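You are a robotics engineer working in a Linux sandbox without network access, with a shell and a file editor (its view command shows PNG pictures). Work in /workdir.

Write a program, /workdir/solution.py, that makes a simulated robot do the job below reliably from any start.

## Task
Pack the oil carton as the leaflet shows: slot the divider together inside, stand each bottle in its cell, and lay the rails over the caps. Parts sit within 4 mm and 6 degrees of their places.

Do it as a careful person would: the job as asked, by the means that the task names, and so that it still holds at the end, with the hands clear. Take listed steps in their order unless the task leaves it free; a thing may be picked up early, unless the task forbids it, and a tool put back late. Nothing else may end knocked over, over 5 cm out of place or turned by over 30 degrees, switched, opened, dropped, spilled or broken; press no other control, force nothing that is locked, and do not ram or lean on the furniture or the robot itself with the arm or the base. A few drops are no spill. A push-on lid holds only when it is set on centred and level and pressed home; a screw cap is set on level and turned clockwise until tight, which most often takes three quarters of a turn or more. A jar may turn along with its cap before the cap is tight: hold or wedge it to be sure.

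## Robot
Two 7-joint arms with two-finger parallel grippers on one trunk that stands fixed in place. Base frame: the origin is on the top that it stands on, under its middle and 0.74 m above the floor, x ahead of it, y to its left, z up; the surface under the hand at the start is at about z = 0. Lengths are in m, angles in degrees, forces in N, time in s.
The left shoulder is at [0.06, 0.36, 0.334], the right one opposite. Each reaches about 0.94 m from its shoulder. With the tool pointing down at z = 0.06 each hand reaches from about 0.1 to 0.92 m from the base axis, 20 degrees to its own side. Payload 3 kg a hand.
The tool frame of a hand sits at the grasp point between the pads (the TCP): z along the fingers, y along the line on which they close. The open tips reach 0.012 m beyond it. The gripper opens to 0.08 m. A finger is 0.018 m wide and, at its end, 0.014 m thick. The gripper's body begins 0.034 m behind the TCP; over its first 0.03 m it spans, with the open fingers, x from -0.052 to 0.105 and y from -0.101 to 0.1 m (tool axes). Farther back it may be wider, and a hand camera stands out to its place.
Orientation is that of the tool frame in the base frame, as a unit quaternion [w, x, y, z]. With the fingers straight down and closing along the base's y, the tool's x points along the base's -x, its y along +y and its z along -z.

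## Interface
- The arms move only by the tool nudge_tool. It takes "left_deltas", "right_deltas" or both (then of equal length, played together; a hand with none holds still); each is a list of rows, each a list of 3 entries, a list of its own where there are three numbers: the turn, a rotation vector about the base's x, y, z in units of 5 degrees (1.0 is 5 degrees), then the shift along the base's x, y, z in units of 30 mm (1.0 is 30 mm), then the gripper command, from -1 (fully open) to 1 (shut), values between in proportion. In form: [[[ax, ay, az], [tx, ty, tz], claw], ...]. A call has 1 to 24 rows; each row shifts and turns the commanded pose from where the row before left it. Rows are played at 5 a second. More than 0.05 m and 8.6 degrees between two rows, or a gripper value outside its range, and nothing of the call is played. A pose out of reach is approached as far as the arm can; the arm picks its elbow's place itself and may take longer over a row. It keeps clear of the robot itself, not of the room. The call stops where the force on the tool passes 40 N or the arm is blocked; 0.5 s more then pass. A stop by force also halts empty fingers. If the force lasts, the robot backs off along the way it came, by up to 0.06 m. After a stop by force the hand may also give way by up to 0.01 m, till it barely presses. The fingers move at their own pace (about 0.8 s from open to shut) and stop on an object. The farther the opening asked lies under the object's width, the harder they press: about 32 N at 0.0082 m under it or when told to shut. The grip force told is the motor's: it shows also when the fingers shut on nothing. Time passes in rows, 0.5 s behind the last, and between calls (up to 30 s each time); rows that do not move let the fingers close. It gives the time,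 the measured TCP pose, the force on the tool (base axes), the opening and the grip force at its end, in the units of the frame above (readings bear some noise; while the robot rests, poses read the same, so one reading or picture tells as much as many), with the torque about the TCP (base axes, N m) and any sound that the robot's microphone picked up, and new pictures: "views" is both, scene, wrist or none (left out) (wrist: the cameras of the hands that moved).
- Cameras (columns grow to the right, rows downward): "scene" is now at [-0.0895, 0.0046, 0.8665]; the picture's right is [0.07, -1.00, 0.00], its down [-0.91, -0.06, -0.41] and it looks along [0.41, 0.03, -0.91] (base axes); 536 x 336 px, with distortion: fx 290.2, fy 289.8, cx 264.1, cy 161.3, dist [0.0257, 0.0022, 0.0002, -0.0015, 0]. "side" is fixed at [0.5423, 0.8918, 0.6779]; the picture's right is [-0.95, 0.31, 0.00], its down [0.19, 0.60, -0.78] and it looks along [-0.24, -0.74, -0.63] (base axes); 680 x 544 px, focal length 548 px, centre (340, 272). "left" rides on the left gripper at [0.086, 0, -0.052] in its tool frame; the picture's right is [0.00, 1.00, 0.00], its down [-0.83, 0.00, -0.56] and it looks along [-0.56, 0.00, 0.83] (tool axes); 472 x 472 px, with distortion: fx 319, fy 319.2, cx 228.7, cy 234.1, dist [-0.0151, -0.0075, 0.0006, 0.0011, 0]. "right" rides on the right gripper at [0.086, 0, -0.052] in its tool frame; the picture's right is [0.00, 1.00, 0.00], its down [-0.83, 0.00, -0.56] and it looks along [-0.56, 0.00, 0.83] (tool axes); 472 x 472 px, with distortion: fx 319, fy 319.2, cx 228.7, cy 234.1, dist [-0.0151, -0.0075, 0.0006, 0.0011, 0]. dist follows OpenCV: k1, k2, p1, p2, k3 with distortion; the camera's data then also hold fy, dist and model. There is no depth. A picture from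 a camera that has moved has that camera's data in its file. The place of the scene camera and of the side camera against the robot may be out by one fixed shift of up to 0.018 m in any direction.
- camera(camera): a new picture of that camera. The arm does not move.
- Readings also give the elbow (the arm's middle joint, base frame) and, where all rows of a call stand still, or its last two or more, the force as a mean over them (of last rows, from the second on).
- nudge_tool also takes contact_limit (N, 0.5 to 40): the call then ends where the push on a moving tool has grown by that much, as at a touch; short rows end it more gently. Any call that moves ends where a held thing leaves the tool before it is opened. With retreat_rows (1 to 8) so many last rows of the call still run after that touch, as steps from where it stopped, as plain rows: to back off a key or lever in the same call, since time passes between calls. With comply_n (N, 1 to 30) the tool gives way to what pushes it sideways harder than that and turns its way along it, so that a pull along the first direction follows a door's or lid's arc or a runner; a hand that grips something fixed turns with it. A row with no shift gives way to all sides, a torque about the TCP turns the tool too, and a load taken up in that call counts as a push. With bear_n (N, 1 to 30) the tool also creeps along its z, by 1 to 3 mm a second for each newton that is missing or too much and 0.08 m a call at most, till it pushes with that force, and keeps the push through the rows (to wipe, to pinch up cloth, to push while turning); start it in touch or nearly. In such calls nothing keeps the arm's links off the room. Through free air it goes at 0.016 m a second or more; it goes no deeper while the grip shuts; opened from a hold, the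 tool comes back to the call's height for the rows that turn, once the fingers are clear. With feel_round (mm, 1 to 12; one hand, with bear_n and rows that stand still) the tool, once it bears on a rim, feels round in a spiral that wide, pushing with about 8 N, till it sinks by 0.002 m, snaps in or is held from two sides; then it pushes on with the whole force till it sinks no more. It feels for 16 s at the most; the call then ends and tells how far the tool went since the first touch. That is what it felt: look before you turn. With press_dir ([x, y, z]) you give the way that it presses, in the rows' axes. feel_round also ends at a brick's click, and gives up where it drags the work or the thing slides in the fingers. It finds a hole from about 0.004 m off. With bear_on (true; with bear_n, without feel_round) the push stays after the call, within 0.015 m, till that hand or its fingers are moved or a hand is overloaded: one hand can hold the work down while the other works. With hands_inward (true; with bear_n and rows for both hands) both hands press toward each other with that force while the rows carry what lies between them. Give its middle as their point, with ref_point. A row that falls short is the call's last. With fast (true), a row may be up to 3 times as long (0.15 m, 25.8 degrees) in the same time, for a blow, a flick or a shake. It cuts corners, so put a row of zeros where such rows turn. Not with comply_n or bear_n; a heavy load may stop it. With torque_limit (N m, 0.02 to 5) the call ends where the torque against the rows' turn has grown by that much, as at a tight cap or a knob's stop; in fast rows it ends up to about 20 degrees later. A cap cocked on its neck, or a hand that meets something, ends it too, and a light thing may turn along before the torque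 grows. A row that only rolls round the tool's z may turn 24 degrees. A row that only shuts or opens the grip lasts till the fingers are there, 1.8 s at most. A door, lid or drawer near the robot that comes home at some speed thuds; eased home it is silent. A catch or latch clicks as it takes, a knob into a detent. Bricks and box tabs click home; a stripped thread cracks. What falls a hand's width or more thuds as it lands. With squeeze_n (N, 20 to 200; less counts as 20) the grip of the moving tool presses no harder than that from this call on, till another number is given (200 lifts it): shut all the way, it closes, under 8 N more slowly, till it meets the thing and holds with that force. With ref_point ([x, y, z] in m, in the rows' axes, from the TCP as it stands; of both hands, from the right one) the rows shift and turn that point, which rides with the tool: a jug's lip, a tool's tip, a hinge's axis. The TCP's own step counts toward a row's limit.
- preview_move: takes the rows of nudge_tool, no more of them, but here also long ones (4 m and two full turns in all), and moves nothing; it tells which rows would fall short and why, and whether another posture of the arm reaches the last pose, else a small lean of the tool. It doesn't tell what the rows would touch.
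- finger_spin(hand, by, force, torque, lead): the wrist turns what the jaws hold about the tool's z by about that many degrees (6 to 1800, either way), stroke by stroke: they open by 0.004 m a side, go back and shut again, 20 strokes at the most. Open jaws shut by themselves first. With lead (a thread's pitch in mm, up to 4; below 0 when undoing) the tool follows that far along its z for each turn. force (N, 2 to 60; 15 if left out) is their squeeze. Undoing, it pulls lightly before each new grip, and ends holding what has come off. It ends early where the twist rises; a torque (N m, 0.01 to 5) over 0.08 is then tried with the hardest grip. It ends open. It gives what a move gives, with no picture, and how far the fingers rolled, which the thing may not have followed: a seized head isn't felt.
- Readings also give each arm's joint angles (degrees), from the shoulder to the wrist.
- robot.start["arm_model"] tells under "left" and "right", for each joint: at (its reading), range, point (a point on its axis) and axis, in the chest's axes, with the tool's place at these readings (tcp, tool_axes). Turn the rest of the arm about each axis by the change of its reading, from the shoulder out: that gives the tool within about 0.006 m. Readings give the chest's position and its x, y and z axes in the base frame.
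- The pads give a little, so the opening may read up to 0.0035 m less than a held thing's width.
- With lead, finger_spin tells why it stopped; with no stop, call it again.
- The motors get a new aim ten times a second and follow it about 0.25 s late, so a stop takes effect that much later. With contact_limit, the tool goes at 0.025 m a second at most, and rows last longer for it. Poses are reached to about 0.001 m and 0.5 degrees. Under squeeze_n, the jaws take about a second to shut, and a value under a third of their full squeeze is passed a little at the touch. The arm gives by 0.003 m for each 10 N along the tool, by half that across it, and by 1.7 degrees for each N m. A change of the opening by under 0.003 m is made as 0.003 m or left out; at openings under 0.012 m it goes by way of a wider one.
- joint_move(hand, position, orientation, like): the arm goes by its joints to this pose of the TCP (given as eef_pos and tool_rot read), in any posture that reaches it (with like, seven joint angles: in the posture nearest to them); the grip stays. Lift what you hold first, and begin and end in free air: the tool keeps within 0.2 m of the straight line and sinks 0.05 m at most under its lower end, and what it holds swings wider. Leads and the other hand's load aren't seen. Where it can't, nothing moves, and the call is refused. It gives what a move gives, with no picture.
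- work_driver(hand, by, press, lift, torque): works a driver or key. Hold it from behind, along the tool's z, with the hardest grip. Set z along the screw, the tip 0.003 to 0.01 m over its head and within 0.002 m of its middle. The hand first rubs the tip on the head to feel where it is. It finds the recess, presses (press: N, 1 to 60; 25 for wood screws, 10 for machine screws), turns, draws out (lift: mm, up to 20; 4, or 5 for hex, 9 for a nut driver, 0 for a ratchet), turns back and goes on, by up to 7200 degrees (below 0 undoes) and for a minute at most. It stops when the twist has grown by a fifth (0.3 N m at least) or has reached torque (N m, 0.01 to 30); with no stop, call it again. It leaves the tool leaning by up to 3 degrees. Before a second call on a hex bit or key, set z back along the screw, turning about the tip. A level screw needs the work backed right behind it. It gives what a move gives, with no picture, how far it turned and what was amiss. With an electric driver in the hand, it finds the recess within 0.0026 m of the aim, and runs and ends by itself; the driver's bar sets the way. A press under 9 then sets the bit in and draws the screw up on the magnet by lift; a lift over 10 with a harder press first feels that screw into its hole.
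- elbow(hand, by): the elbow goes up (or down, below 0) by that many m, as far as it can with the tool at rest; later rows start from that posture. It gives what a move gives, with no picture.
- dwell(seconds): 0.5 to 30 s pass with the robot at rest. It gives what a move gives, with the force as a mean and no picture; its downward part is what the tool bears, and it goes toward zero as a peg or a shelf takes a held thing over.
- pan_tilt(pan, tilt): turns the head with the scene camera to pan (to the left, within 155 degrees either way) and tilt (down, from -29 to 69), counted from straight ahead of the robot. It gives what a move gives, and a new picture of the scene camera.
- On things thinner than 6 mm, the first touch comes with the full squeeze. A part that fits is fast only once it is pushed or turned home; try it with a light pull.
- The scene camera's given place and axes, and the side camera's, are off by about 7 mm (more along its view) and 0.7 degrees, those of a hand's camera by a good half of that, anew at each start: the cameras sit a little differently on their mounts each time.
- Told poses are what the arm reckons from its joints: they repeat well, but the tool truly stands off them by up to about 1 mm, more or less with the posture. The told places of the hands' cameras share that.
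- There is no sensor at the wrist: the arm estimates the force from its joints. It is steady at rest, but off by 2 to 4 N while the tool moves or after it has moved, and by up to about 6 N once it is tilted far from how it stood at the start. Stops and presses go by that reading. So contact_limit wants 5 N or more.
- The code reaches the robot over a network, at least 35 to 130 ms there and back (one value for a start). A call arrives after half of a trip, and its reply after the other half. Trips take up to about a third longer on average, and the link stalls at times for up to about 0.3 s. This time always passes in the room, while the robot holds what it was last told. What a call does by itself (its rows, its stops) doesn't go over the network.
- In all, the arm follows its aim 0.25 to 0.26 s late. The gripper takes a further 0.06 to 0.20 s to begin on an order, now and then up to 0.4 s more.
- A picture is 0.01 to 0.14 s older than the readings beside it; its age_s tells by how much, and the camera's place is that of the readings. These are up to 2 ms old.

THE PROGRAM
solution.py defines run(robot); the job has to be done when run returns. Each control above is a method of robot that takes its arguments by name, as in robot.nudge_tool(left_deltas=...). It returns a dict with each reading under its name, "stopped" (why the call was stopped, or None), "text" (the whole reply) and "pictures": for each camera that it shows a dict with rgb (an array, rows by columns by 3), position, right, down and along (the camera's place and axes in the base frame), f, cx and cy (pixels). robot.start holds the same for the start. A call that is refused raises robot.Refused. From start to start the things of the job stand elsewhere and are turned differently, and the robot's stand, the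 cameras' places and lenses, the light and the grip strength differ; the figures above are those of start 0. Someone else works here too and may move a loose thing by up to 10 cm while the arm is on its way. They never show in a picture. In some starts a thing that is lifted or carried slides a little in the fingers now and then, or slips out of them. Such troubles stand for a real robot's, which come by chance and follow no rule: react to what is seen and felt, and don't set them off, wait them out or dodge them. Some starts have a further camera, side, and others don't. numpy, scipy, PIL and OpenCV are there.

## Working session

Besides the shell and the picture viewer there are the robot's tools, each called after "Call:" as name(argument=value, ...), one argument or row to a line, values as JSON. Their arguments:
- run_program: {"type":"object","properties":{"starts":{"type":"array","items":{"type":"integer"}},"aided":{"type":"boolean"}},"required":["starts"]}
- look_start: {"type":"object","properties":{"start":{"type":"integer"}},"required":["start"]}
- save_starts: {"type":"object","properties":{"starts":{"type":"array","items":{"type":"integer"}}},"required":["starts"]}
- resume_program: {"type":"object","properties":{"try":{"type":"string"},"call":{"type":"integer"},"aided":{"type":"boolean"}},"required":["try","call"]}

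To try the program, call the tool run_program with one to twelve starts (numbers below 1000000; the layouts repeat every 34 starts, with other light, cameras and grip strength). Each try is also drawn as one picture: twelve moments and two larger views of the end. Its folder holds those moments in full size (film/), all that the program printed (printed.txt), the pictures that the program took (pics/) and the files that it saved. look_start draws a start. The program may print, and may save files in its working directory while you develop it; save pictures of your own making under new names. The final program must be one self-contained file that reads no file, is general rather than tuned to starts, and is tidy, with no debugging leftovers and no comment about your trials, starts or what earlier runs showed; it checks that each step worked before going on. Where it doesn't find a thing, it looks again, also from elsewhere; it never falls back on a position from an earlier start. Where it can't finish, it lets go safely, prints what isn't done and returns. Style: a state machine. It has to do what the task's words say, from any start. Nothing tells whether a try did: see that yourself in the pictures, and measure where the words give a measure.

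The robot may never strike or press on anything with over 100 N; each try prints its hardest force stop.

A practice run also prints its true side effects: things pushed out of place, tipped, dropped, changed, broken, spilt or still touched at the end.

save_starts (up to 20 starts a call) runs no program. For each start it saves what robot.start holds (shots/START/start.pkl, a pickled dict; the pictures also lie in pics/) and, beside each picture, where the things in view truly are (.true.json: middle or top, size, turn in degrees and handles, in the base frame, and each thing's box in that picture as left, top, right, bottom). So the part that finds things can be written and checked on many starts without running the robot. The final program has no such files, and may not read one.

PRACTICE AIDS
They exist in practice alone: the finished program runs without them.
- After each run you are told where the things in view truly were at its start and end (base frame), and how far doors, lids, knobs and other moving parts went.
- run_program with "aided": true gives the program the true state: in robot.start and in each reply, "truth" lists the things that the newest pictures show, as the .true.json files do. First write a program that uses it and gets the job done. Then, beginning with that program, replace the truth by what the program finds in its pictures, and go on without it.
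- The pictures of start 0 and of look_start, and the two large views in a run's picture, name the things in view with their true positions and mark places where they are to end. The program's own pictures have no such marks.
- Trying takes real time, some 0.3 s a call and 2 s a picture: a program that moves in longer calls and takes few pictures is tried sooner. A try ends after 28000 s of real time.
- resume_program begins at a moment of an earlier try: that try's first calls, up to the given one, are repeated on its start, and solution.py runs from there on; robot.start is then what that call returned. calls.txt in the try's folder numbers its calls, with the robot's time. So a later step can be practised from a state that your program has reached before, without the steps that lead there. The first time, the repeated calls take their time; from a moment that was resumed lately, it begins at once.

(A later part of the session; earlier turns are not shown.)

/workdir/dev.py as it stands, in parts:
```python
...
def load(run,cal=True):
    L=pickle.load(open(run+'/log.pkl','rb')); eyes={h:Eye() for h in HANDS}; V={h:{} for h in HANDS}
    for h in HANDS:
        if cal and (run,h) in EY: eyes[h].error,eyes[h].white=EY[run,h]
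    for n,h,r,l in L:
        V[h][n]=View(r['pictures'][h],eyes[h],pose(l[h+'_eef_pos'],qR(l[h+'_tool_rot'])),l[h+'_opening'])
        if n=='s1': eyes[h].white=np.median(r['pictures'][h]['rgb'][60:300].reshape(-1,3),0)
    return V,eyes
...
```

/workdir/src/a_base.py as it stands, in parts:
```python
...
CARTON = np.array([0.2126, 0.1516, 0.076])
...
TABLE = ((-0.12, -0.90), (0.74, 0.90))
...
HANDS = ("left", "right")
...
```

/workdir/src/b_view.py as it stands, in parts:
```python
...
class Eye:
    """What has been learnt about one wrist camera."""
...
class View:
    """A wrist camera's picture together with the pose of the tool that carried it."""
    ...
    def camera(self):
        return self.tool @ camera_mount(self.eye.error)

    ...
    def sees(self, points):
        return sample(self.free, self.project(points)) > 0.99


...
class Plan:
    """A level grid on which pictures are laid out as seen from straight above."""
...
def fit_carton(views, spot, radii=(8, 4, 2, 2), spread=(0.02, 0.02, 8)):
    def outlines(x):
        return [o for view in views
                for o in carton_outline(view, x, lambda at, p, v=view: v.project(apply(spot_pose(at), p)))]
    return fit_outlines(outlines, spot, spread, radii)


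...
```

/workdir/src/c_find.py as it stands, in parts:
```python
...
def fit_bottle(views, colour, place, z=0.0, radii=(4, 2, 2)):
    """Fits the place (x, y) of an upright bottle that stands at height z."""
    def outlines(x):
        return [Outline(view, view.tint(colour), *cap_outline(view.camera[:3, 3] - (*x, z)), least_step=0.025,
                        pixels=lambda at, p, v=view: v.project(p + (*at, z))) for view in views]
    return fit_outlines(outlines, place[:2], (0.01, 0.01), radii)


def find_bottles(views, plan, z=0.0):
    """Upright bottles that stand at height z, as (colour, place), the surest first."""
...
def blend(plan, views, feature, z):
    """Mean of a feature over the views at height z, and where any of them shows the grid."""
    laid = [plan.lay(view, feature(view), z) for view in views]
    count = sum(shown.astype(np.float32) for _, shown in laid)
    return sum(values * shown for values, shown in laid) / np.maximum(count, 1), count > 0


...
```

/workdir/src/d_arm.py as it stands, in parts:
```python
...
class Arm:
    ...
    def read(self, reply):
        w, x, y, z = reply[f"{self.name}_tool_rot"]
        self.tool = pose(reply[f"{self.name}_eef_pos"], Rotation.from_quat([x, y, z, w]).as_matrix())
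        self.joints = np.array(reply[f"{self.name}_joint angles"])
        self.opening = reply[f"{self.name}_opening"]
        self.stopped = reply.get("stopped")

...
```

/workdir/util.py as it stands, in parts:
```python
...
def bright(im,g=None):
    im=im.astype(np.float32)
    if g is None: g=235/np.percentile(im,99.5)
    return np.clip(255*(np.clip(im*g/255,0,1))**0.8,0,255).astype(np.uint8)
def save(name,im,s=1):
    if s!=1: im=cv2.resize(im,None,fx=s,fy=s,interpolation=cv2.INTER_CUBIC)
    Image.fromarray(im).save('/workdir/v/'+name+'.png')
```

```bash
cd /workdir && cat src/g_job.py devhook.py build.py ed.py dev.py util.py; ls runs runs/008_start0 | head -60
```

```text
# ---------------------------------------------------------------- the job

class State(Enum):
    WAKE = auto()
    SURVEY = auto()
    CALIBRATE = auto()
    CHOOSE = auto()
    APPROACH = auto()
    GRASP = auto()
    CARRY = auto()
    INSERT = auto()
    RELEASE = auto()
    VERIFY = auto()
    FINISH = auto()
    STOP = auto()


SWINGS = ((0.0,), (-45.0, 45.0))
SURVEY_POINTS = ((0.33, 0.55), (0.42, 0.27), (0.25, 0.02))


class Job:
    def __init__(self, robot):
        self.arms = [Arm(robot, name) for name in HANDS]
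        self.scene = Scene()
        self.arm = self.part = self.slot = self.pick = self.place = None
        self.in_hand = self.reference = None
        self.calibrated = False
        self.surveys = 0

    def run(self):
        state = State.WAKE
        while state is not State.STOP:
            say('--', state.name)  #D
            state = getattr(self, state.name.lower())()

    # -------- moving about

    def space(self, arm, without=None, other_parked=False):
        other = self.arms[arm is self.arms[0]]
        return Space(arm, other.chain, self.parked(other) if other_parked else other.joints, self.scene.blocks(without))

    @staticmethod
    def parked(arm):
        return arm.chain.solve(tool_pose((0.27, arm.side * 0.64, 0.42), arm.side * 20)[None])[0][0]

    def carried(self, arm):
        points = hand_points(arm.opening)
        if arm is self.arm and self.in_hand is not None:
            points = np.vstack([points, apply(self.in_hand, part_points(self.part.kind))])
        return points

    def go(self, arm, joints):
        """Moves an arm to a posture by a clear way; tells whether it got there."""
        if np.abs(joints - arm.joints).max() < 1:
            return True
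        held = self.part if self.in_hand is not None else None
        way = self.space(arm, held).route(joints, self.carried(arm))
        if way is None or len(way) > 1: say('route', None if way is None else len(way), arm.joints, joints)  #D
        return way is not None and all(arm.swing(posture) for posture in way)

    def take_over(self, arm):
        """Parks the other arm."""
        other = self.arms[arm is self.arms[0]]
        if np.abs(other.joints - self.parked(other)).max() > 15:
            self.go(other, self.parked(other))

    def look_at(self, arm, target, distance, yaws=range(-180, 180, 15), tilts=(34, 25, 15, 5)):
        """A picture of the target from the handiest of the given directions, or None."""
        self.take_over(arm)
        mount = camera_mount(arm.eye.error)
        ways = list(itertools.product(yaws, tilts))
        goals = np.array([tool_pose(target, yaw, tilt) @ pose(-mount[:3, 3] - distance * mount[:3, 2]) for yaw, tilt in ways])
        costs, joints = self.space(arm).rate((goals,), (self.carried(arm),))
        costs += travel(arm.joints, joints) + [0.08 * (34 - tilt) for _, tilt in ways]
        for i in np.argsort(costs)[:4]:
            if np.isfinite(costs[i]) and self.go(arm, joints[i]):
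                return arm.look()
        return None

    # -------- states that find things

    def wake(self):
        for arm in self.arms:
            x, y, z = arm.tool[:3, 3]
            arm.slide(pose((min(x, max(x - 0.06, 0.5)), y, max(z, 0.4)), arm.tool[:3, :3]), step=0.04, opening=FULL_OPENING)
        return State.SURVEY

    def survey(self):
        self.surveys += 1
        if self.surveys > 6:
            return State.FINISH
        views = []
        for arm in self.arms[::-1]:
            points = SURVEY_POINTS if arm.side < 0 else SURVEY_POINTS[::-1]
            seen = [self.look_at(arm, (x, arm.side * y, 0), 0.55, range(-30, 31, 15) if self.surveys > 1 else (0,))
                    for x, y in points]
            seen = [view for view in seen if view is not None]
            if seen and not self.calibrated:
                middle = min(seen, key=lambda view: abs(view.camera[1, 3]))
                arm.eye.white = np.median(middle.raw[100:320].reshape(-1, 3), axis=0)
                calibrate_on_pads(arm.eye, seen)
                arm.overview = seen
            views += seen
        scene = self.scene
        scene.leaflet, _ = find_leaflet(views)
        carton = find_carton(views, Plan(*TABLE, 0.005))
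        if carton is None or carton.support < 0.45:
            return State.SURVEY
        if scene.carton is not None:
            carton.x[2] = scene.carton[2] + wrap(carton.x[2] - scene.carton[2], 180)
        scene.carton = carton.x
        known = [apply(spot_pose(scene.carton), box_corners(CARTON))]
        scene.loose = [Part(colour, pose((*place, 0))) for colour, place in find_bottles(views, Plan(*TABLE, 0.002))
                       if not scene.in_carton(place)]
        scene.loose += [Part("rail", spot_pose(spot)) for spot in find_rails(views, Plan(*TABLE, 0.003), known)]
        known += [apply(part.frame, part_points(part.kind)) for part in scene.loose]
        if scene.rack is None:
            scene.rack = find_rack(views, Plan(*TABLE, 0.005), known)
            if scene.rack is None:
                return State.SURVEY
            self.racked = list(range(5))
        if self.racked:
            scene.loose += [Part(RACK_ORDER[i], rack_frame(scene.rack, i), i) for i in self.racked]
        say('survey', scene.carton * MM, carton.support, scene.rack * MM, scene.leaflet, [p.kind for p in scene.loose])  #D
        keep('scene', scene)  #D
        return State.CHOOSE if self.calibrated else State.CALIBRATE

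    def calibrate(self):
        for arm in self.arms[::-1]:
            target = (*self.scene.carton[:2], 0.03)
            views = [self.look_at(arm, target, 0.3, -arm.side * np.arange(first, first + 61, 20)) for first in (110, -20)]
            views = [view for view in views if view is not None]
            views += [view for view in arm.overview if view.sees(apply(spot_pose(self.scene.carton), box_corners(CARTON))).all()]
            fit = calibrate_on_carton(arm.eye, views, self.scene.carton) if views else None
            if fit is None or fit.support < 0.5:
                return State.SURVEY
            self.scene.carton = fit.x[6:9]
            say('calib', arm.name, len(views), fit.x[:3] * 1000, fit.x[3:6], fit.x[6:9] * MM, round(fit.support, 2))  #D
        self.calibrated = True
        view = self.look_at(self.arms[0], (*self.scene.rack[:2], 0.05), 0.27)
        spot, score = fit_rack(view, self.scene.rack, self.racked)
        say('rack', spot * MM, score)  #D
        self.move_rack(spot)
        return State.CHOOSE

    def move_rack(self, spot):
        self.scene.rack = spot
        for part in self.scene.loose:
            if part.rack_index is not None:
                part.frame = rack_frame(spot, part.rack_index)

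    # -------- states that pack one part

    def choose(self):
        self.slot = next((slot for slot in self.scene.slots if not slot.filled), None)
        if self.slot is None or self.slot.tries > 4:
            return State.FINISH
        kind = self.slot.kind
        parts = [part for part in self.scene.loose if part.kind == kind]
        if not parts:
            return State.SURVEY
        how = handling(kind)
        holds = [hold for hold, _ in how.holds]
        for swings in SWINGS:
            plans = []
            for arm in self.arms:
                places = options(self.space(arm, None, True), kind, self.scene.frame_of(self.slot), holds, how.release, how.drops, swings)
                for part in parts if places else ():
                    for pick in options(self.space(arm, part, True), kind, part.frame, holds, how.opening, swings=swings)[:40]:
                        rest = min((p.cost + travel(pick.joints, p.joints) for p in places if p.hold == pick.hold), default=np.inf)
                        cost = pick.cost + how.holds[pick.hold][1] + rest + 0.5 * travel(arm.joints, pick.joints)
                        plans.append((cost + 0.5 * (arm is not self.arm) + part.failures, arm, part, pick))
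            plans = sorted((plan for plan in plans if np.isfinite(plan[0])), key=lambda plan: plan[0])
            if plans:
                _, self.arm, self.part, self.pick = plans[0]
                say('plan', kind, self.arm.name, round(plans[0][0], 1), 'hold', self.pick.hold, self.part.frame[:2, 3] * 1000, self.pick.joints.round())  #D
                return State.APPROACH
        say('NO PLAN', kind)  #D
        return State.FINISH

    def relocate(self, view):
        """Measures the chosen part again; tells whether it is still about where it was."""
        part, frame = self.part, self.pick.frame
        if part.kind in COLOURS:
            fit = fit_bottle([view], part.kind, frame[:2, 3], frame[2, 3], (12, 6, 3, 2))
            found, score = pose((*fit.x, frame[2, 3]), frame[:3, :3]), fit.support
        elif part.kind == "rail":
            fit = fit_rail([view], pose_spot(frame), frame[2, 3] + RAIL[2], (12, 6, 3, 2))
            found, score = spot_pose(fit.x, frame[2, 3]), fit.support
        else:
            side = np.sign(frame[:3, 0] @ part.frame[:3, 0])
            found, score = fit_strip(view, part.kind, part.frame, (0.003 if self.close else 0.011, 0.005, 0, 0, 1.5))
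            part.frame = found
            found = found @ spot_pose((0, 0, 90 - 90 * side))
        say('relocate', (inverse(frame) @ found)[:2, 3] * 1000, round(score, 2))  #D
        if score < 0.5:
            return False
        self.pick.frame = found
        if part.kind not in STRIP_LENGTH:
            part.frame = found
        return True

    def approach(self):
        arm, how = self.arm, handling(self.part.kind)
        self.take_over(arm)
        self.slot.tries += 1
        if not self.go(arm, self.pick.joints):
            self.part.failures += 1
            return State.CHOOSE
        self.close = False
        if not self.relocate(arm.look()):
            return State.SURVEY
        hold = how.holds[self.pick.hold][0]
        arm.slide(shifted(self.pick.frame @ hold, 0.035 * UP), opening=max(how.opening, 0.04))
        self.close = True
        if not self.relocate(arm.look()):
            self.rise(arm, 0.08)
            return State.SURVEY
        return State.GRASP

    def rise(self, arm, by, opening=None):
        return arm.slide(shifted(arm.tool, by * UP), opening=opening)

    def grasp(self):
        arm, part, how = self.arm, self.part, handling(self.part.kind)
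        goal = self.pick.frame @ how.holds[self.pick.hold][0]
        arm.slide(shifted(goal, 0.025 * UP), opening=how.opening)
        if arm.slide(goal, step=0.008, contact_limit=10):
            say('at grasp', (inverse(goal) @ arm.tool)[:3, 3] * 1000)  #D
            arm.grip(0.0, squeeze_n=how.squeeze)
        say('grip', arm.opening, arm.stopped)  #D
        if not how.width[0] < arm.opening < how.width[1]:
            arm.grip(how.opening)
            self.rise(arm, 0.1)
            arm.grip(FULL_OPENING)
            part.failures += 1
            return State.SURVEY
        view = arm.look()
        in_hand = inverse(view.tool) @ self.pick.frame
        centred = inverse(how.holds[self.pick.hold][0])
        in_hand = pose((in_hand[0, 3], 0, in_hand[2, 3]), centred[:3, :3])
        self.in_hand, self.reference = in_hand, (view, in_hand)
        if part.rack_index is not None:
            self.racked.remove(part.rack_index)
        self.scene.loose.remove(part)
        self.rise(arm, how.hover - self.pick.frame[2, 3])
        return State.CARRY

    def holds_part(self):
        low, high = handling(self.part.kind).width
        return low < self.arm.opening < high

    def measure_in_hand(self, view):
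        if self.part.kind in STRIP_LENGTH:
            found, match = track_strip(*self.reference, view, self.part.kind, self.in_hand)
            change = inverse(self.in_hand) @ found
            say('track', round(match, 2), (apply(change, STRIP_HEIGHT * UP) - STRIP_HEIGHT * UP) * 1000, turn_vector(change[:3, :3])[1].round(2))  #D
            self.in_hand = found

    def measure_carton(self, view):
        view.hide(apply(view.tool @ self.in_hand, part_points(self.part.kind))) if self.in_hand is not None else None
        fit = fit_carton([view], self.scene.carton)
        say('carton', (fit.x - self.scene.carton) * MM, fit.sigma * MM, round(fit.support, 2), round(fit.seen, 2))  #D
        self.scene.carton = fit.x

    def carry(self):
        arm, kind, how = self.arm, self.part.kind, handling(self.part.kind)
        if not self.holds_part():
            say('LOST')  #D
            return State.FINISH
        for swings in SWINGS:
            places = options(self.space(arm), kind, self.scene.frame_of(self.slot), [inverse(self.in_hand)], how.release, how.drops, swings)
            middle = (*self.scene.carton[:2], 0)
            places.sort(key=lambda p: p.cost + travel(arm.joints, p.joints) - 6 * (middle - p.frame[:3, 3]) @ p.frame[:3, 0])
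            for place in places[:3]:
                if self.go(arm, place.joints):
                    self.place = place
                    self.slot_turn = inverse(self.scene.frame_of(self.slot)) @ place.frame
                    return State.INSERT
        return State.FINISH

    def insert(self):
        arm, kind = self.arm, self.part.kind
        if not self.holds_part():
            say('LOST')  #D
            return State.FINISH
        view = arm.look()
        self.measure_in_hand(view)
        self.measure_carton(view)
        seat = self.scene.frame_of(self.slot) @ self.slot_turn
        hold = inverse(self.in_hand)
        if kind in STRIP_LENGTH:
            half = STRIP_LENGTH[kind] / 2
            rim = CARTON[2] - CARTON_FLOOR

            def leaning(outward, height, rise):
                corner = pose((-half - outward, 0, rim + height), turn([0, -np.degrees(rise / half / 2), 0]))
                return seat @ corner @ pose((half, 0, 0)) @ hold

            arm.slide(leaning(-0.0017, 0.006, 0.007))
            say('at lean', (inverse(leaning(-0.0017, 0.006, 0.007)) @ arm.tool)[:3, 3] * 1000)  #D
            steps = [leaning(-0.0017, -0.003, 0.007)] * 2 + [leaning(0.001, -0.003, 0.007)] * 2
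            steps += [leaning(0.001, -0.003, 0.0)] * 2 + [leaning(0.0003, -0.005, 0.0), leaning(0.0002, -0.014, 0.0)]
            arm.slide(*steps, step=0.004, contact_limit=10)
            say('at entry', (inverse(steps[-1]) @ arm.tool)[:3, 3] * 1000, arm.stopped)  #D
            self.measure_in_hand(arm.look())
        else:
            arm.slide(shifted(seat, (0.02 if kind == "rail" else 0.1) * UP) @ hold)
            say('at lean', (inverse(shifted(seat, (0.02 if kind == "rail" else 0.1) * UP) @ hold) @ arm.tool)[:3, 3] * 1000)  #D
            if kind != "rail":
                arm.slide(shifted(seat, 0.068 * UP) @ hold)
        goal = shifted(seat, self.place.drop * UP) @ hold
        arm.slide(goal, step=0.01, contact_limit=10)
        say('at seat', (inverse(goal) @ arm.tool)[:3, 3] * 1000, arm.stopped)  #D
        self.measure_in_hand(arm.look())
        return State.RELEASE

    def release(self):
        arm, how = self.arm, handling(self.part.kind)
        arm.grip(how.release)
        self.in_hand = None
        self.rise(arm, 0.035)
        self.rise(arm, how.hover - self.place.frame[2, 3] - 0.035, FULL_OPENING)
        return State.VERIFY

    def verify(self):
        view, kind = self.arm.look(), self.part.kind
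        self.measure_carton(view)
        seat = self.scene.frame_of(self.slot)
        if kind in COLOURS:
            fit = fit_bottle([view], kind, seat[:2, 3], seat[2, 3], (8, 4, 2))
            say('verify', apply(inverse(seat), (*fit.x, 0))[:2] * 1000, round(fit.support, 2))  #D
        elif kind == "rail":
            fit = fit_rail([view], pose_spot(seat), seat[2, 3] + RAIL[2])
            say('verify', pose_spot(inverse(seat) @ spot_pose(fit.x)) * MM, round(fit.support, 2))  #D
        else:
            for side in (0, 180):  #D
                found, score = fit_strip(view, kind, seat @ spot_pose((0, 0, side)), (0.002, 0.002, 0.004, 2, 0))  #D
                say('verify', (inverse(seat) @ found)[:3, 3] * 1000, turn_vector((inverse(seat @ spot_pose((0, 0, side))) @ found)[:3, :3])[1].round(2), round(score, 2))  #D
        self.slot.filled = True
        return State.CHOOSE

    def finish(self):
        for arm in self.arms:
            self.go(arm, self.parked(arm))
        missing = [slot.kind for slot in self.scene.slots if not slot.filled]
        print("Not packed: " + ", ".join(missing) if missing else "The carton is packed.")
        return State.STOP


def run(robot):
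    return dev_run(robot)  #D
    Job(robot).run()

import pickle, time, traceback, copy
np.set_printoptions(precision=2, suppress=True, linewidth=220)
MM = np.array([1000, 1000, 1])
DEV = {'views': [], 'keep': {}, 'job': None, 'calls': 0, 'out': None, 'last': None, 'state': ''}
def say(*a):
    if a[0] == '--':
        DEV['state'] = a[1]
        if a[1] in ('GRASP', 'RELEASE', 'VERIFY', 'APPROACH', 'CARRY'): return
    print('#%d v%d' % (DEV['calls'], len(DEV['views']) - 1), *[round(float(x), 4) if isinstance(x, (float, np.floating)) else x for x in a], file=DEV['out'], flush=True)
def keep(name, x):
    if isinstance(x, Scene): x = dict(carton=x.carton, rack=x.rack, leaflet=x.leaflet, loose=[(p.kind, p.frame.copy()) for p in x.loose])
    DEV['keep'].setdefault(name, []).append(copy.deepcopy(x))
def logged(arm, view):
    j = DEV['job']
    DEV['views'].append(dict(hand=arm.name, call=DEV['calls'], tool=view.tool, opening=view.opening, state=DEV['state'], kind=j.part.kind if j.part else None,
        in_hand=None if j.in_hand is None else j.in_hand.copy(), carton=None if j.scene.carton is None else j.scene.carton.copy(), slot=None if j.slot is None else j.scene.slots.index(j.slot),
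        truth=DEV['last'].get('truth'), pic={k: v for k, v in DEV['last']['pictures'][arm.name].items() if k != 'rgb'}))
    return view
class Spy:
    def __init__(s, robot): s.r = robot; s.start = robot.start; s.Refused = robot.Refused; s.log = []
    def __getattr__(s, name):
        def call(**k):
            DEV['calls'] += 1
            try: reply = getattr(s.r, name)(**k)
            except s.r.Refused as e:
                say('REFUSED', name, str(e)[:150]); raise
            DEV['last'] = reply
            s.log.append((DEV['calls'], name, k, {a: b for a, b in reply.items() if a not in ('pictures', 'text')}))
            odd = {a: b for a, b in reply.items() if b is not None and not (a in ('text', 'pictures', 'time', 'truth', 'taken') or a.startswith(('left_', 'right_', 'chest', 'head')))}
            if odd: say('NOTE', name, str(odd)[:230])
            return reply
        return call
def dev_run(robot):
    DEV['out'] = open('out.txt', 'w'); spy = Spy(robot); t = time.process_time()
    DEV['job'] = job = Job(spy)
    try: job.run()
    except BaseException: say('CRASH', traceback.format_exc()); print('CRASH')
    say('END cpu', round(time.process_time() - t), 'time', [l[3].get('time') for l in spy.log if l[3].get('time')][-1:])
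    pickle.dump(dict(views=DEV['views'], keep=DEV['keep'], log=spy.log, eyes={a.name: (a.eye.error, a.eye.white) for a in job.arms}), open('dev.pkl', 'wb'))
import glob,sys,re
s=''.join(open(f).read() for f in sorted(glob.glob('/workdir/src/*.py')))
if sys.argv[1]=='final':
    s=''.join(l for l in s.splitlines(True) if not l.rstrip().endswith('#D'))
    s=re.sub(r'\n{4,}','\n\n\n',s)
else:
    s+=open('/workdir/devhook.py').read()+''.join('\n'+a+'\n' for a in sys.argv[2:])
compile(s,'solution.py','exec'); open('/workdir/solution.py','w').write(s)
def rep(f,a,b,n=1):
    f='/workdir/src/'+f; s=open(f).read()
    assert s.count(a)>=1 and (n==0 or s.count(a)==n),(f,s.count(a),a[:60])
    open(f,'w').write(s.replace(a,b))
def between(f,a,b,new):
    f='/workdir/src/'+f; s=open(f).read(); i=s.index(a); j=s.index(b,i+1) if b else len(s)
    open(f,'w').write(s[:i]+new+s[j:])
import glob, sys, pickle, numpy as np, cv2
from util import st,tr,bright,save
np.set_printoptions(precision=2,suppress=True,linewidth=200)
exec(compile(''.join(open(f).read() for f in sorted(glob.glob('/workdir/src/*.py'))),'built','exec'))
open('/workdir/built','w').write(''.join(open(f).read() for f in sorted(glob.glob('/workdir/src/*.py'))))
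S=(35,37,38,40,43,45,46,58,62,63,66,67)
def qR(q): return Rotation.from_quat([q[1],q[2],q[3],q[0]]).as_matrix()
try: EY=pickle.load(open('/workdir/eyes.pkl','rb'))
except Exception: EY={}
def load(run,cal=True):
    L=pickle.load(open(run+'/log.pkl','rb')); eyes={h:Eye() for h in HANDS}; V={h:{} for h in HANDS}
    for h in HANDS:
        if cal and (run,h) in EY: eyes[h].error,eyes[h].white=EY[run,h]
    for n,h,r,l in L:
        V[h][n]=View(r['pictures'][h],eyes[h],pose(l[h+'_eef_pos'],qR(l[h+'_tool_rot'])),l[h+'_opening'])
        if n=='s1': eyes[h].white=np.median(r['pictures'][h]['rgb'][60:300].reshape(-1,3),0)
    return V,eyes
def truth(s,name): return [np.r_[t['centre'][:2],t.get('yaw',0)] for t in tr(s%34) if name in t['name']]
def draw(view,pts,im=None,k=2,col=(255,0,0)):
    if im is None: im=cv2.resize(bright(view.raw),None,fx=k,fy=k,interpolation=cv2.INTER_CUBIC)
    for p in view.project(np.array(pts)): cv2.circle(im,tuple(np.int32(np.round((p+.5)*k-.5))),1,col,-1)
    return im
MM=np.array([1000,1000,1])
import pickle, json, numpy as np, cv2
from PIL import Image
def st(i): return pickle.load(open(f'/workdir/shots/{i}/start.pkl','rb'))
def tr(i): return json.load(open(f'/workdir/shots/{i}/pics/000_scene.true.json'))['things']
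def bright(im,g=None):
    im=im.astype(np.float32)
    if g is None: g=235/np.percentile(im,99.5)
    return np.clip(255*(np.clip(im*g/255,0,1))**0.8,0,255).astype(np.uint8)
def save(name,im,s=1):
    if s!=1: im=cv2.resize(im,None,fx=s,fy=s,interpolation=cv2.INTER_CUBIC)
    Image.fromarray(im).save('/workdir/v/'+name+'.png')
runs:
003_start0
004_start2
004_start8
005_start35
005_start37
005_start38
005_start40
005_start43
005_start45
005_start46
005_start58
005_start62
005_start63
005_start66
005_start67
006_start2
007_start0
008_start0

runs/008_start0:
calls.txt
dev.pkl
film
film.png
out.txt
pics
printed.txt
solution.py
```

View /workdir/runs/008_start0/film.png

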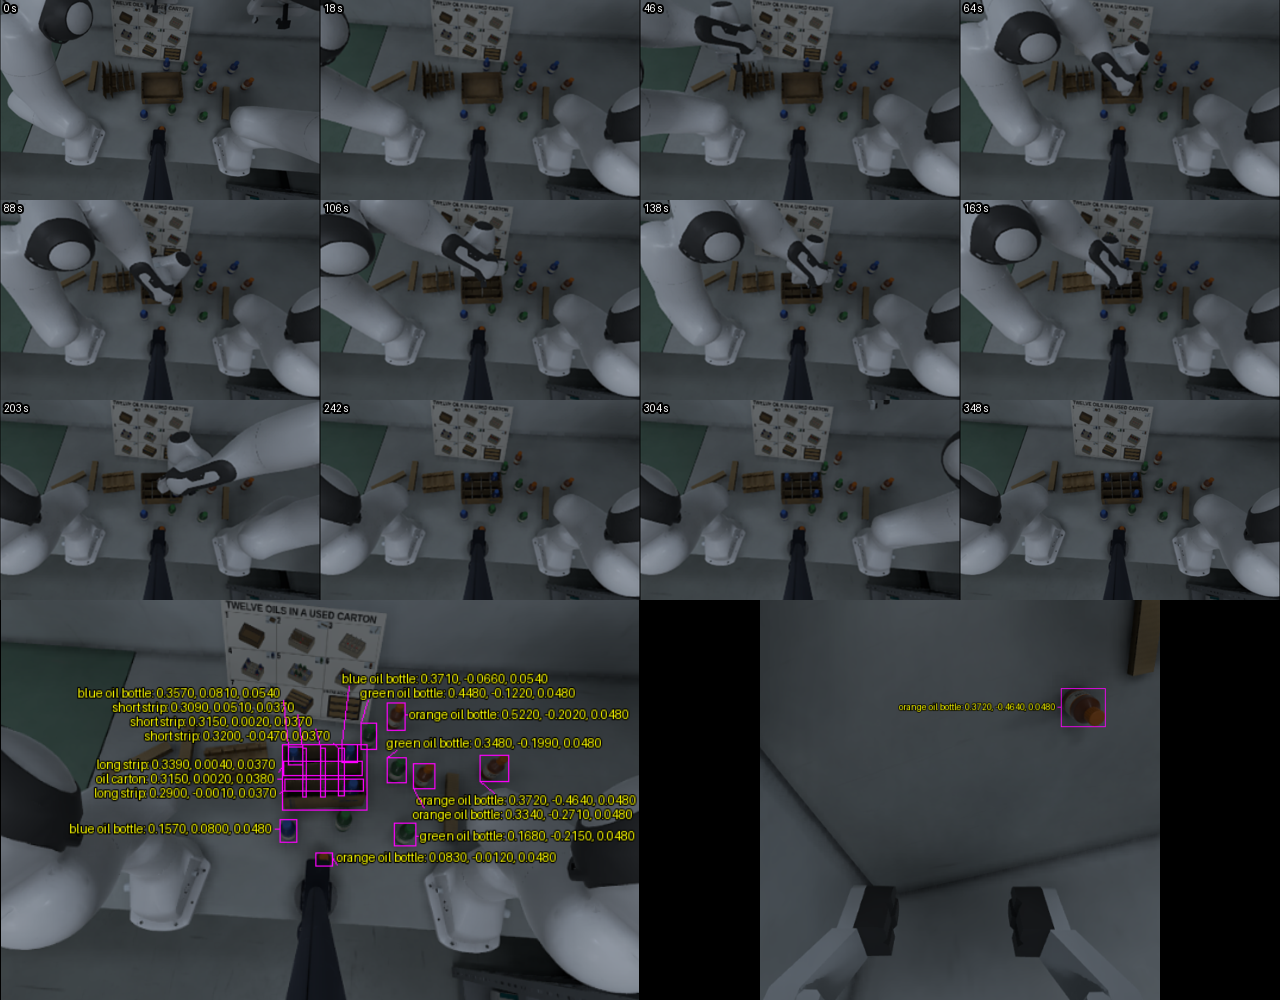

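```bash
cd /workdir && cat runs/008_start0/printed.txt | cut -c1-400 | tail -40; ls runs/008_start0/pics | head -20; ls runs/008_start0/film
```

```text
Not packed: blue, green, green, green, green, orange, orange, orange, orange, rail, rail, rail
000_left.json
000_left.png
000_right.json
000_right.png
000_scene.json
000_scene.png
000_side.json
000_side.png
006_right.json
006_right.png
008_right.json
008_right.png
010_right.json
010_right.png
014_left.json
014_left.png
017_left.json
017_left.png
019_left.json
019_left.png
00_0s.png
01_18s.png
02_46s.png
03_64s.png
04_88s.png
05_106s.png
06_138s.png
07_163s.png
08_203s.png
09_242s.png
10_304s.png
11_348s.png
```

```bash
cd /workdir && cat >> dev.py <<'EOF'
from PIL import Image
def run_of(n,s=None):
    return sorted(glob.glob('/workdir/runs/%03d_start%s'%(n,'*' if s is None else s)))[0]
def load2(n,s=None):
    run=run_of(n,s); D=pickle.load(open(run+'/dev.pkl','rb')); eyes={h:Eye(*D['eyes'][h]) for h in HANDS}
    class Lazy:
        def __len__(_): return len(D['views'])
        def __getitem__(_,i):
            m=D['views'][i]; pic=dict(m['pic']); pic['rgb']=np.array(Image.open('%s/pics/%03d_%s.png'%(run,m['call']+1,m['hand'])).convert('RGB'))
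            v=View(pic,eyes[m['hand']],m['tool'],m['opening']); v.m=m; return v
    return Lazy(),D
def tile(ims,n=3):
    ims=list(ims); h=max(i.shape[0] for i in ims); w=max(i.shape[1] for i in ims)
    ims=[np.pad(i,((0,h-i.shape[0]),(0,w-i.shape[1]),(0,0))) for i in ims]
    while len(ims)%n: ims.append(np.zeros_like(ims[0]))
    return np.vstack([np.hstack(ims[i:i+n]) for i in range(0,len(ims),n)])
EOF
cat > t.py <<'EOF'
from dev import *
V,D=load2(8)
for i in range(10): m=D['views'][i]; print(i,m['hand'],m['call'],m['state'],m['tool'][:3,3],V[i].camera[:3,3])
save('a',tile([bright(V[i].raw) for i in range(6)]))
for l in D['log'][:18]: print(l[0],l[1],{k:np.round(v,2) for k,v in l[2].items() if k in('position','like')}, l[3].get('stopped'))
EOF
python t.py; head -30 runs/008_start0/calls.txt | cut -c1-200
```

```text
0 right 5 SURVEY [ 0.37 -0.55  0.46] [ 0.33 -0.55  0.55]
1 right 7 SURVEY [ 0.46 -0.27  0.46] [ 0.42 -0.27  0.55]
2 right 9 SURVEY [ 0.29 -0.02  0.46] [ 0.25 -0.02  0.55]
1 1.4 s nudge_tool
2 2.2 s nudge_tool
3 4.8 s joint_move
4 6.6 s joint_move
5 6.7 s camera
6 8.2 s joint_move
7 8.3 s camera
8 10.0 s joint_move
9 10.1 s camera
10 13.3 s joint_move
11 16.1 s joint_move
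12 16.2 s camera
13 18.5 s joint_move
14 18.6 s camera
15 21.1 s joint_move
16 21.2 s camera
17 27.1 s joint_move
18 30.1 s joint_move
19 30.1 s camera
20 33.2 s joint_move
21 36.0 s joint_move
22 38.8 s joint_move
23 38.9 s camera
24 40.7 s joint_move
25 40.8 s camera
26 42.5 s joint_move
27 42.5 s camera
28 46.0 s joint_move
29 46.1 s camera
30 47.3 s nudge_toolTraceback (most recent call last):
  File "/workdir/t.py", line 3, in <module>
    for i in range(10): m=D['views'][i]; print(i,m['hand'],m['call'],m['state'],m['tool'][:3,3],V[i].camera[:3,3])
                                                                                                ~^^^
  File "/workdir/dev.py", line 32, in __getitem__
    m=D['views'][i]; pic=dict(m['pic']); pic['rgb']=np.array(Image.open('%s/pics/%03d_%s.png'%(run,m['call']+1,m['hand'])).convert('RGB'))
                                                             ~~~~~~~~~~^^^^^^^^^^^^^^^^^^^^^^^^^^^^^^^^^^^^^^^^^^^^^^^^^^^
    fp = builtins.open(filename, "rb")
FileNotFoundError: [Errno 2] No such file or directory: '/workdir/runs/008_start0/pics/013_left.png'
```

```bash
cd /workdir && ls runs/008_start0/pics/*.png | xargs -n1 basename | tr '\n' ' '; echo; grep camera runs/008_start0/calls.txt | cut -d' ' -f1 | tr '\n' ' '; du -sh runs/008_start0; df -h /workdir | tail -1
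```

```text
000_left.png 000_right.png 000_scene.png 000_side.png 006_right.png 008_right.png 010_right.png 014_left.png 017_left.png 019_left.png 023_right.png 029_left.png 031_left.png 033_left.png 036_left.png 038_left.png 043_left.png 046_left.png 050_left.png 053_left.png 057_left.png 060_left.png 062_left.png 067_left.png 070_left.png 074_left.png 077_left.png 081_left.png 084_left.png 086_left.png 091_left.png 094_left.png 098_left.png 101_left.png 105_left.png 107_left.png 110_left.png 114_left.png 118_left.png 121_left.png 124_left.png 128_left.png 130_left.png 133_left.png 137_left.png 140_left.png 144_left.png 146_left.png 151_left.png 153_left.png 155_left.png 160_left.png 163_left.png 168_left.png 172_left.png 177_right.png 179_right.png 183_right.png 186_right.png 191_right.png 195_right.png 197_right.png 200_right.png 204_right.png 207_right.png 212_right.png 216_right.png 218_right.png 220_right.png 222_right.png 226_left.png 228_left.png 230_left.png 234_right.png 236_right.png 239_right.png 241_right.png 243_right.png 247_left.png 249_left.png 251_left.png 254_right.png 256_right.png 259_right.png 262_left.png 264_left.png 266_left.png 269_right.png 272_right.png 274_right.png 277_left.png 279_left.png 281_left.png 285_right.png 287_right.png 290_right.png 292_right.png 294_right.png 298_left.png 300_left.png 302_left.png 
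5 7 9 12 14 16 19 23 25 27 29 31 35 38 41 43 47 49 51 55 58 61 63 67 69 71 75 78 81 83 87 89 91 95 98 101 103 107 109 111 115 118 121 123 127 129 131 135 138 142 146 150 152 156 159 163 167 169 171 175 178 182 186 188 190 192 195 197 199 202 204 207 209 211 214 216 218 221 223 225 228 230 232 235 237 239 242 244 246 249 251 254 256 258 261 263 265 33M	runs/008_start0
/dev/vda        252G  2.0G   80G   3% /
```

```bash
cd /workdir && python - <<'EOF'
s=open('dev.py').read()
s=s.replace("    class Lazy:","    files=sorted((f for f in glob.glob(run+'/pics/*.png') if '/000_' not in f and f.endswith(('left.png','right.png'))),key=lambda f:int(f.split('/')[-1].split('_')[0]))\n    files=files[len(files)-len(D['views']):]\n    class Lazy:")
s=s.replace("Image.open('%s/pics/%03d_%s.png'%(run,m['call']+1,m['hand']))","Image.open(files[i])")
open('dev.py','w').write(s)
EOF
python t.py
```

```text
0 right 5 SURVEY [ 0.37 -0.55  0.46] [ 0.33 -0.55  0.55]
1 right 7 SURVEY [ 0.46 -0.27  0.46] [ 0.42 -0.27  0.55]
2 right 9 SURVEY [ 0.29 -0.02  0.46] [ 0.25 -0.02  0.55]
3 left 12 SURVEY [0.29 0.02 0.46] [0.25 0.02 0.55]
4 left 14 SURVEY [0.46 0.27 0.46] [0.42 0.27 0.55]
5 left 16 SURVEY [0.37 0.55 0.46] [0.33 0.55 0.55]
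6 right 19 CALIBRATE [0.35 0.   0.24] [0.31 0.   0.33]
7 left 23 CALIBRATE [ 0.3  -0.04  0.24] [0.32 0.   0.33]
8 left 25 CALIBRATE [ 0.35 -0.03  0.24] [0.31 0.   0.33]
9 left 27 CALIBRATE [0.39 0.24 0.23] [0.35 0.26 0.32]
1 nudge_tool {} None
2 nudge_tool {} None
3 joint_move {'position': array([0.27, 0.64, 0.42]), 'like': array([-39.48, -38.95, -10.66, 141.13,  -6.84,  77.42, -26.33])} None
4 joint_move {'position': array([ 0.37, -0.55,  0.46]), 'like': array([-17.9 , -14.93,  -4.59, 114.84, -14.27, 111.52, -23.48])} None
5 camera {} None
6 joint_move {'position': array([ 0.46, -0.27,  0.46]), 'like': array([  7.08,  -4.35,   2.28, 103.07,   5.92, 114.81,  10.19])} None
7 camera {} None
8 joint_move {'position': array([ 0.29, -0.02,  0.46]), 'like': array([ 33.31, -12.65,   9.09, 113.69,  24.66, 104.36,  42.46])} None
9 camera {} None
10 joint_move {'position': array([ 0.27, -0.64,  0.42]), 'like': array([-39.25, -39.01, -10.9 , 141.14,  -7.01,  77.45, -26.21])} None
11 joint_move {'position': array([0.29, 0.02, 0.46]), 'like': array([ 33.56, -12.59,   8.9 , 113.64,  24.62, 104.34,  42.49])} None
12 camera {} None
13 joint_move {'position': array([0.46, 0.27, 0.46]), 'like': array([  7.38,  -4.29,   2.03, 103.  ,   5.91, 114.82,  10.21])} None
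14 camera {} None
15 joint_move {'position': array([0.37, 0.55, 0.46]), 'like': array([-18.13, -14.88,  -4.34, 114.8 , -14.22, 111.51, -23.52])} None
16 camera {} None
17 joint_move {'position': array([0.27, 0.64, 0.42]), 'like': array([-39.48, -38.95, -10.66, 141.13,  -6.84,  77.42, -26.33])} None
18 joint_move {'position': array([0.35, 0.  , 0.24]), 'like': array([ 31.8 ,   7.45,  10.55, 122.74,  21.45,  77.13,  32.67])} None
```

View /workdir/v/a.png

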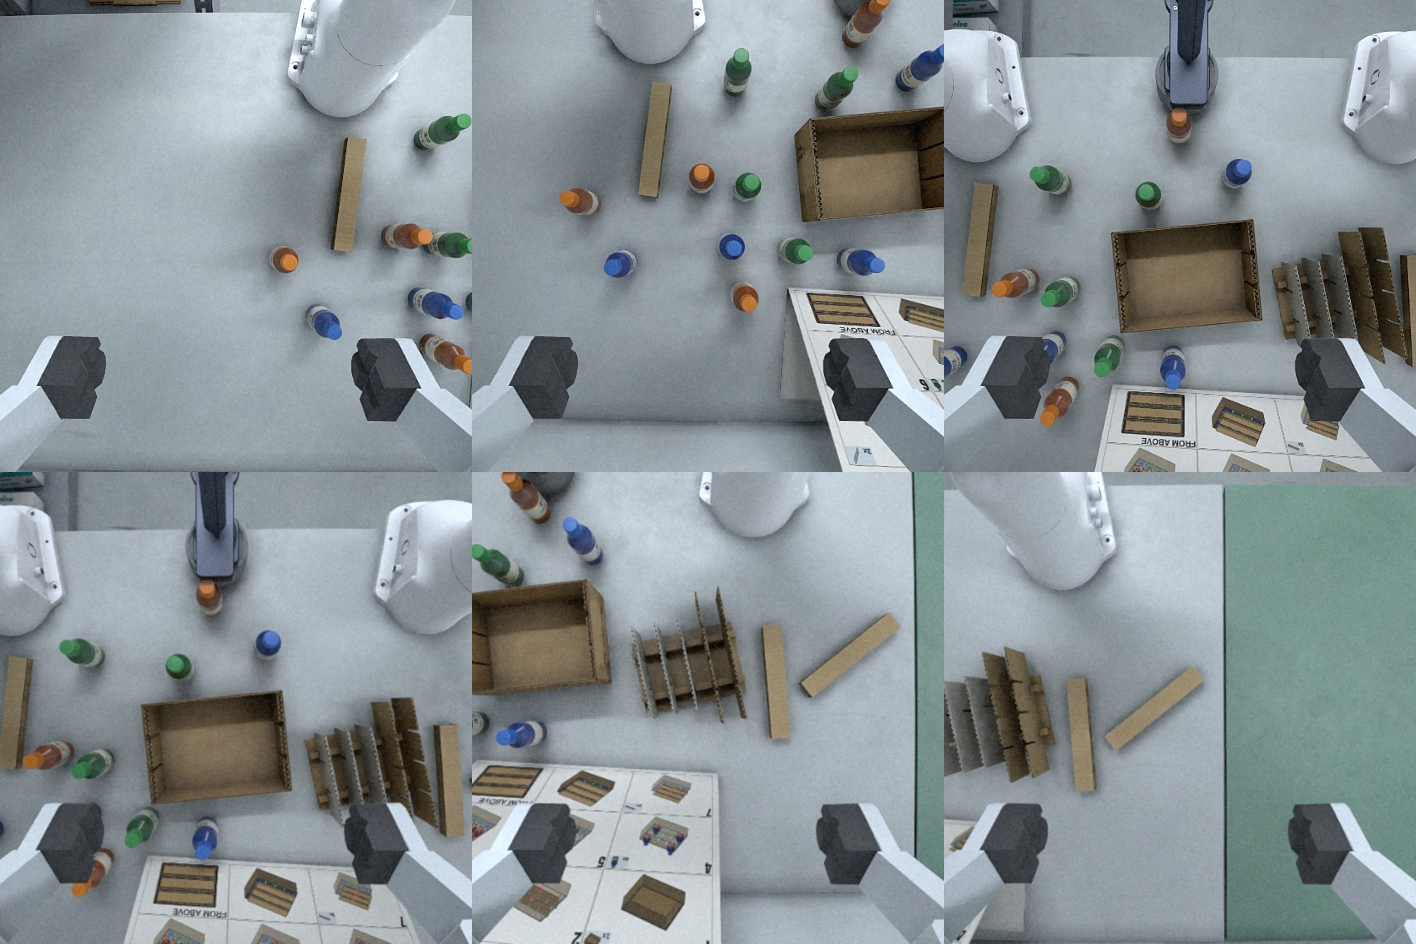

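```bash
cd /workdir && cat >> dev.py <<'EOF'
def tlist(m,name=''):
    t=m['truth']; t=t['things'] if isinstance(t,dict) else t
    return [x for x in t or [] if name in x['name']]
EOF
cat > t.py <<'EOF'
from dev import *
V,D=load2(8)
vs=[V[i] for i in range(6)]
print(tlist(vs[2].m,'blue')[0])
for c,p in find_bottles(vs,Plan(*TABLE,0.002)):
    print(c,p*1000,[round(fit_bottle([v],c,p).support,2) for v in vs if v.sees(np.r_[p,0.095])])
vs=[V[i] for i in range(63,69)]
plan=Plan(*TABLE,0.005)
brown,shown=blend(plan,vs,View.brown,CARTON[2]*0.8)
f=fit_carton([vs[2],vs[3]],np.array([.315,.002,95.7])); print(f)
im=np.uint8(np.dstack([brown.T]*3)*255)
save('a',tile([bright(vs[2].raw),cv2.resize(im,None,fx=2,fy=2)],2))
EOF
python t.py
```

```text
{'name': 'blue oil bottle', 'centre': [0.157, 0.08, 0.048], 'size': [0.04, 0.04, 0.095], 'yaw': 99.0, 'tilt': 0, 'foot_top_z': [0.0, 0.095]}
green [ 446.83 -122.01] [np.float64(0.79), np.float64(1.0), np.float64(0.94)]
orange [ 520.19 -201.8 ] [np.float64(0.9), np.float64(1.0)]
orange [ 332.27 -270.57] [np.float64(1.0), np.float64(0.83), np.float64(1.0), np.float64(1.0)]
blue [ 440.7  -222.45] [np.float64(0.96), np.float64(0.88)]
green [ 346.27 -198.76] [np.float64(0.79), np.float64(1.0), np.float64(0.92)]
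blue [ 469.64 -399.39] [np.float64(0.88), np.float64(0.94)]
orange [ 370.36 -463.34] [np.float64(0.77), np.float64(1.0)]
blue [464.85 -19.18] [np.float64(1.0), np.float64(1.0), np.float64(0.96), np.float64(0.9)]
green [ 166.23 -214.87] [np.float64(1.0), np.float64(0.94), np.float64(1.0), np.float64(0.98)]
green [191.05 -59.42] [np.float64(1.0), np.float64(0.9), np.float64(0.92), np.float64(0.97)]
orange [ 81.83 -12.63] [np.float64(0.96), np.float64(0.87)]
blue [156.23  79.71] [np.float64(0.62), np.float64(0.75), np.float64(1.0)]
Fit(x=array([ 0.31,  0.  , 96.16]), sigma=array([0.  , 0.  , 0.16]), support=np.float64(0.9383561643835616), seen=np.float64(1.0))
```

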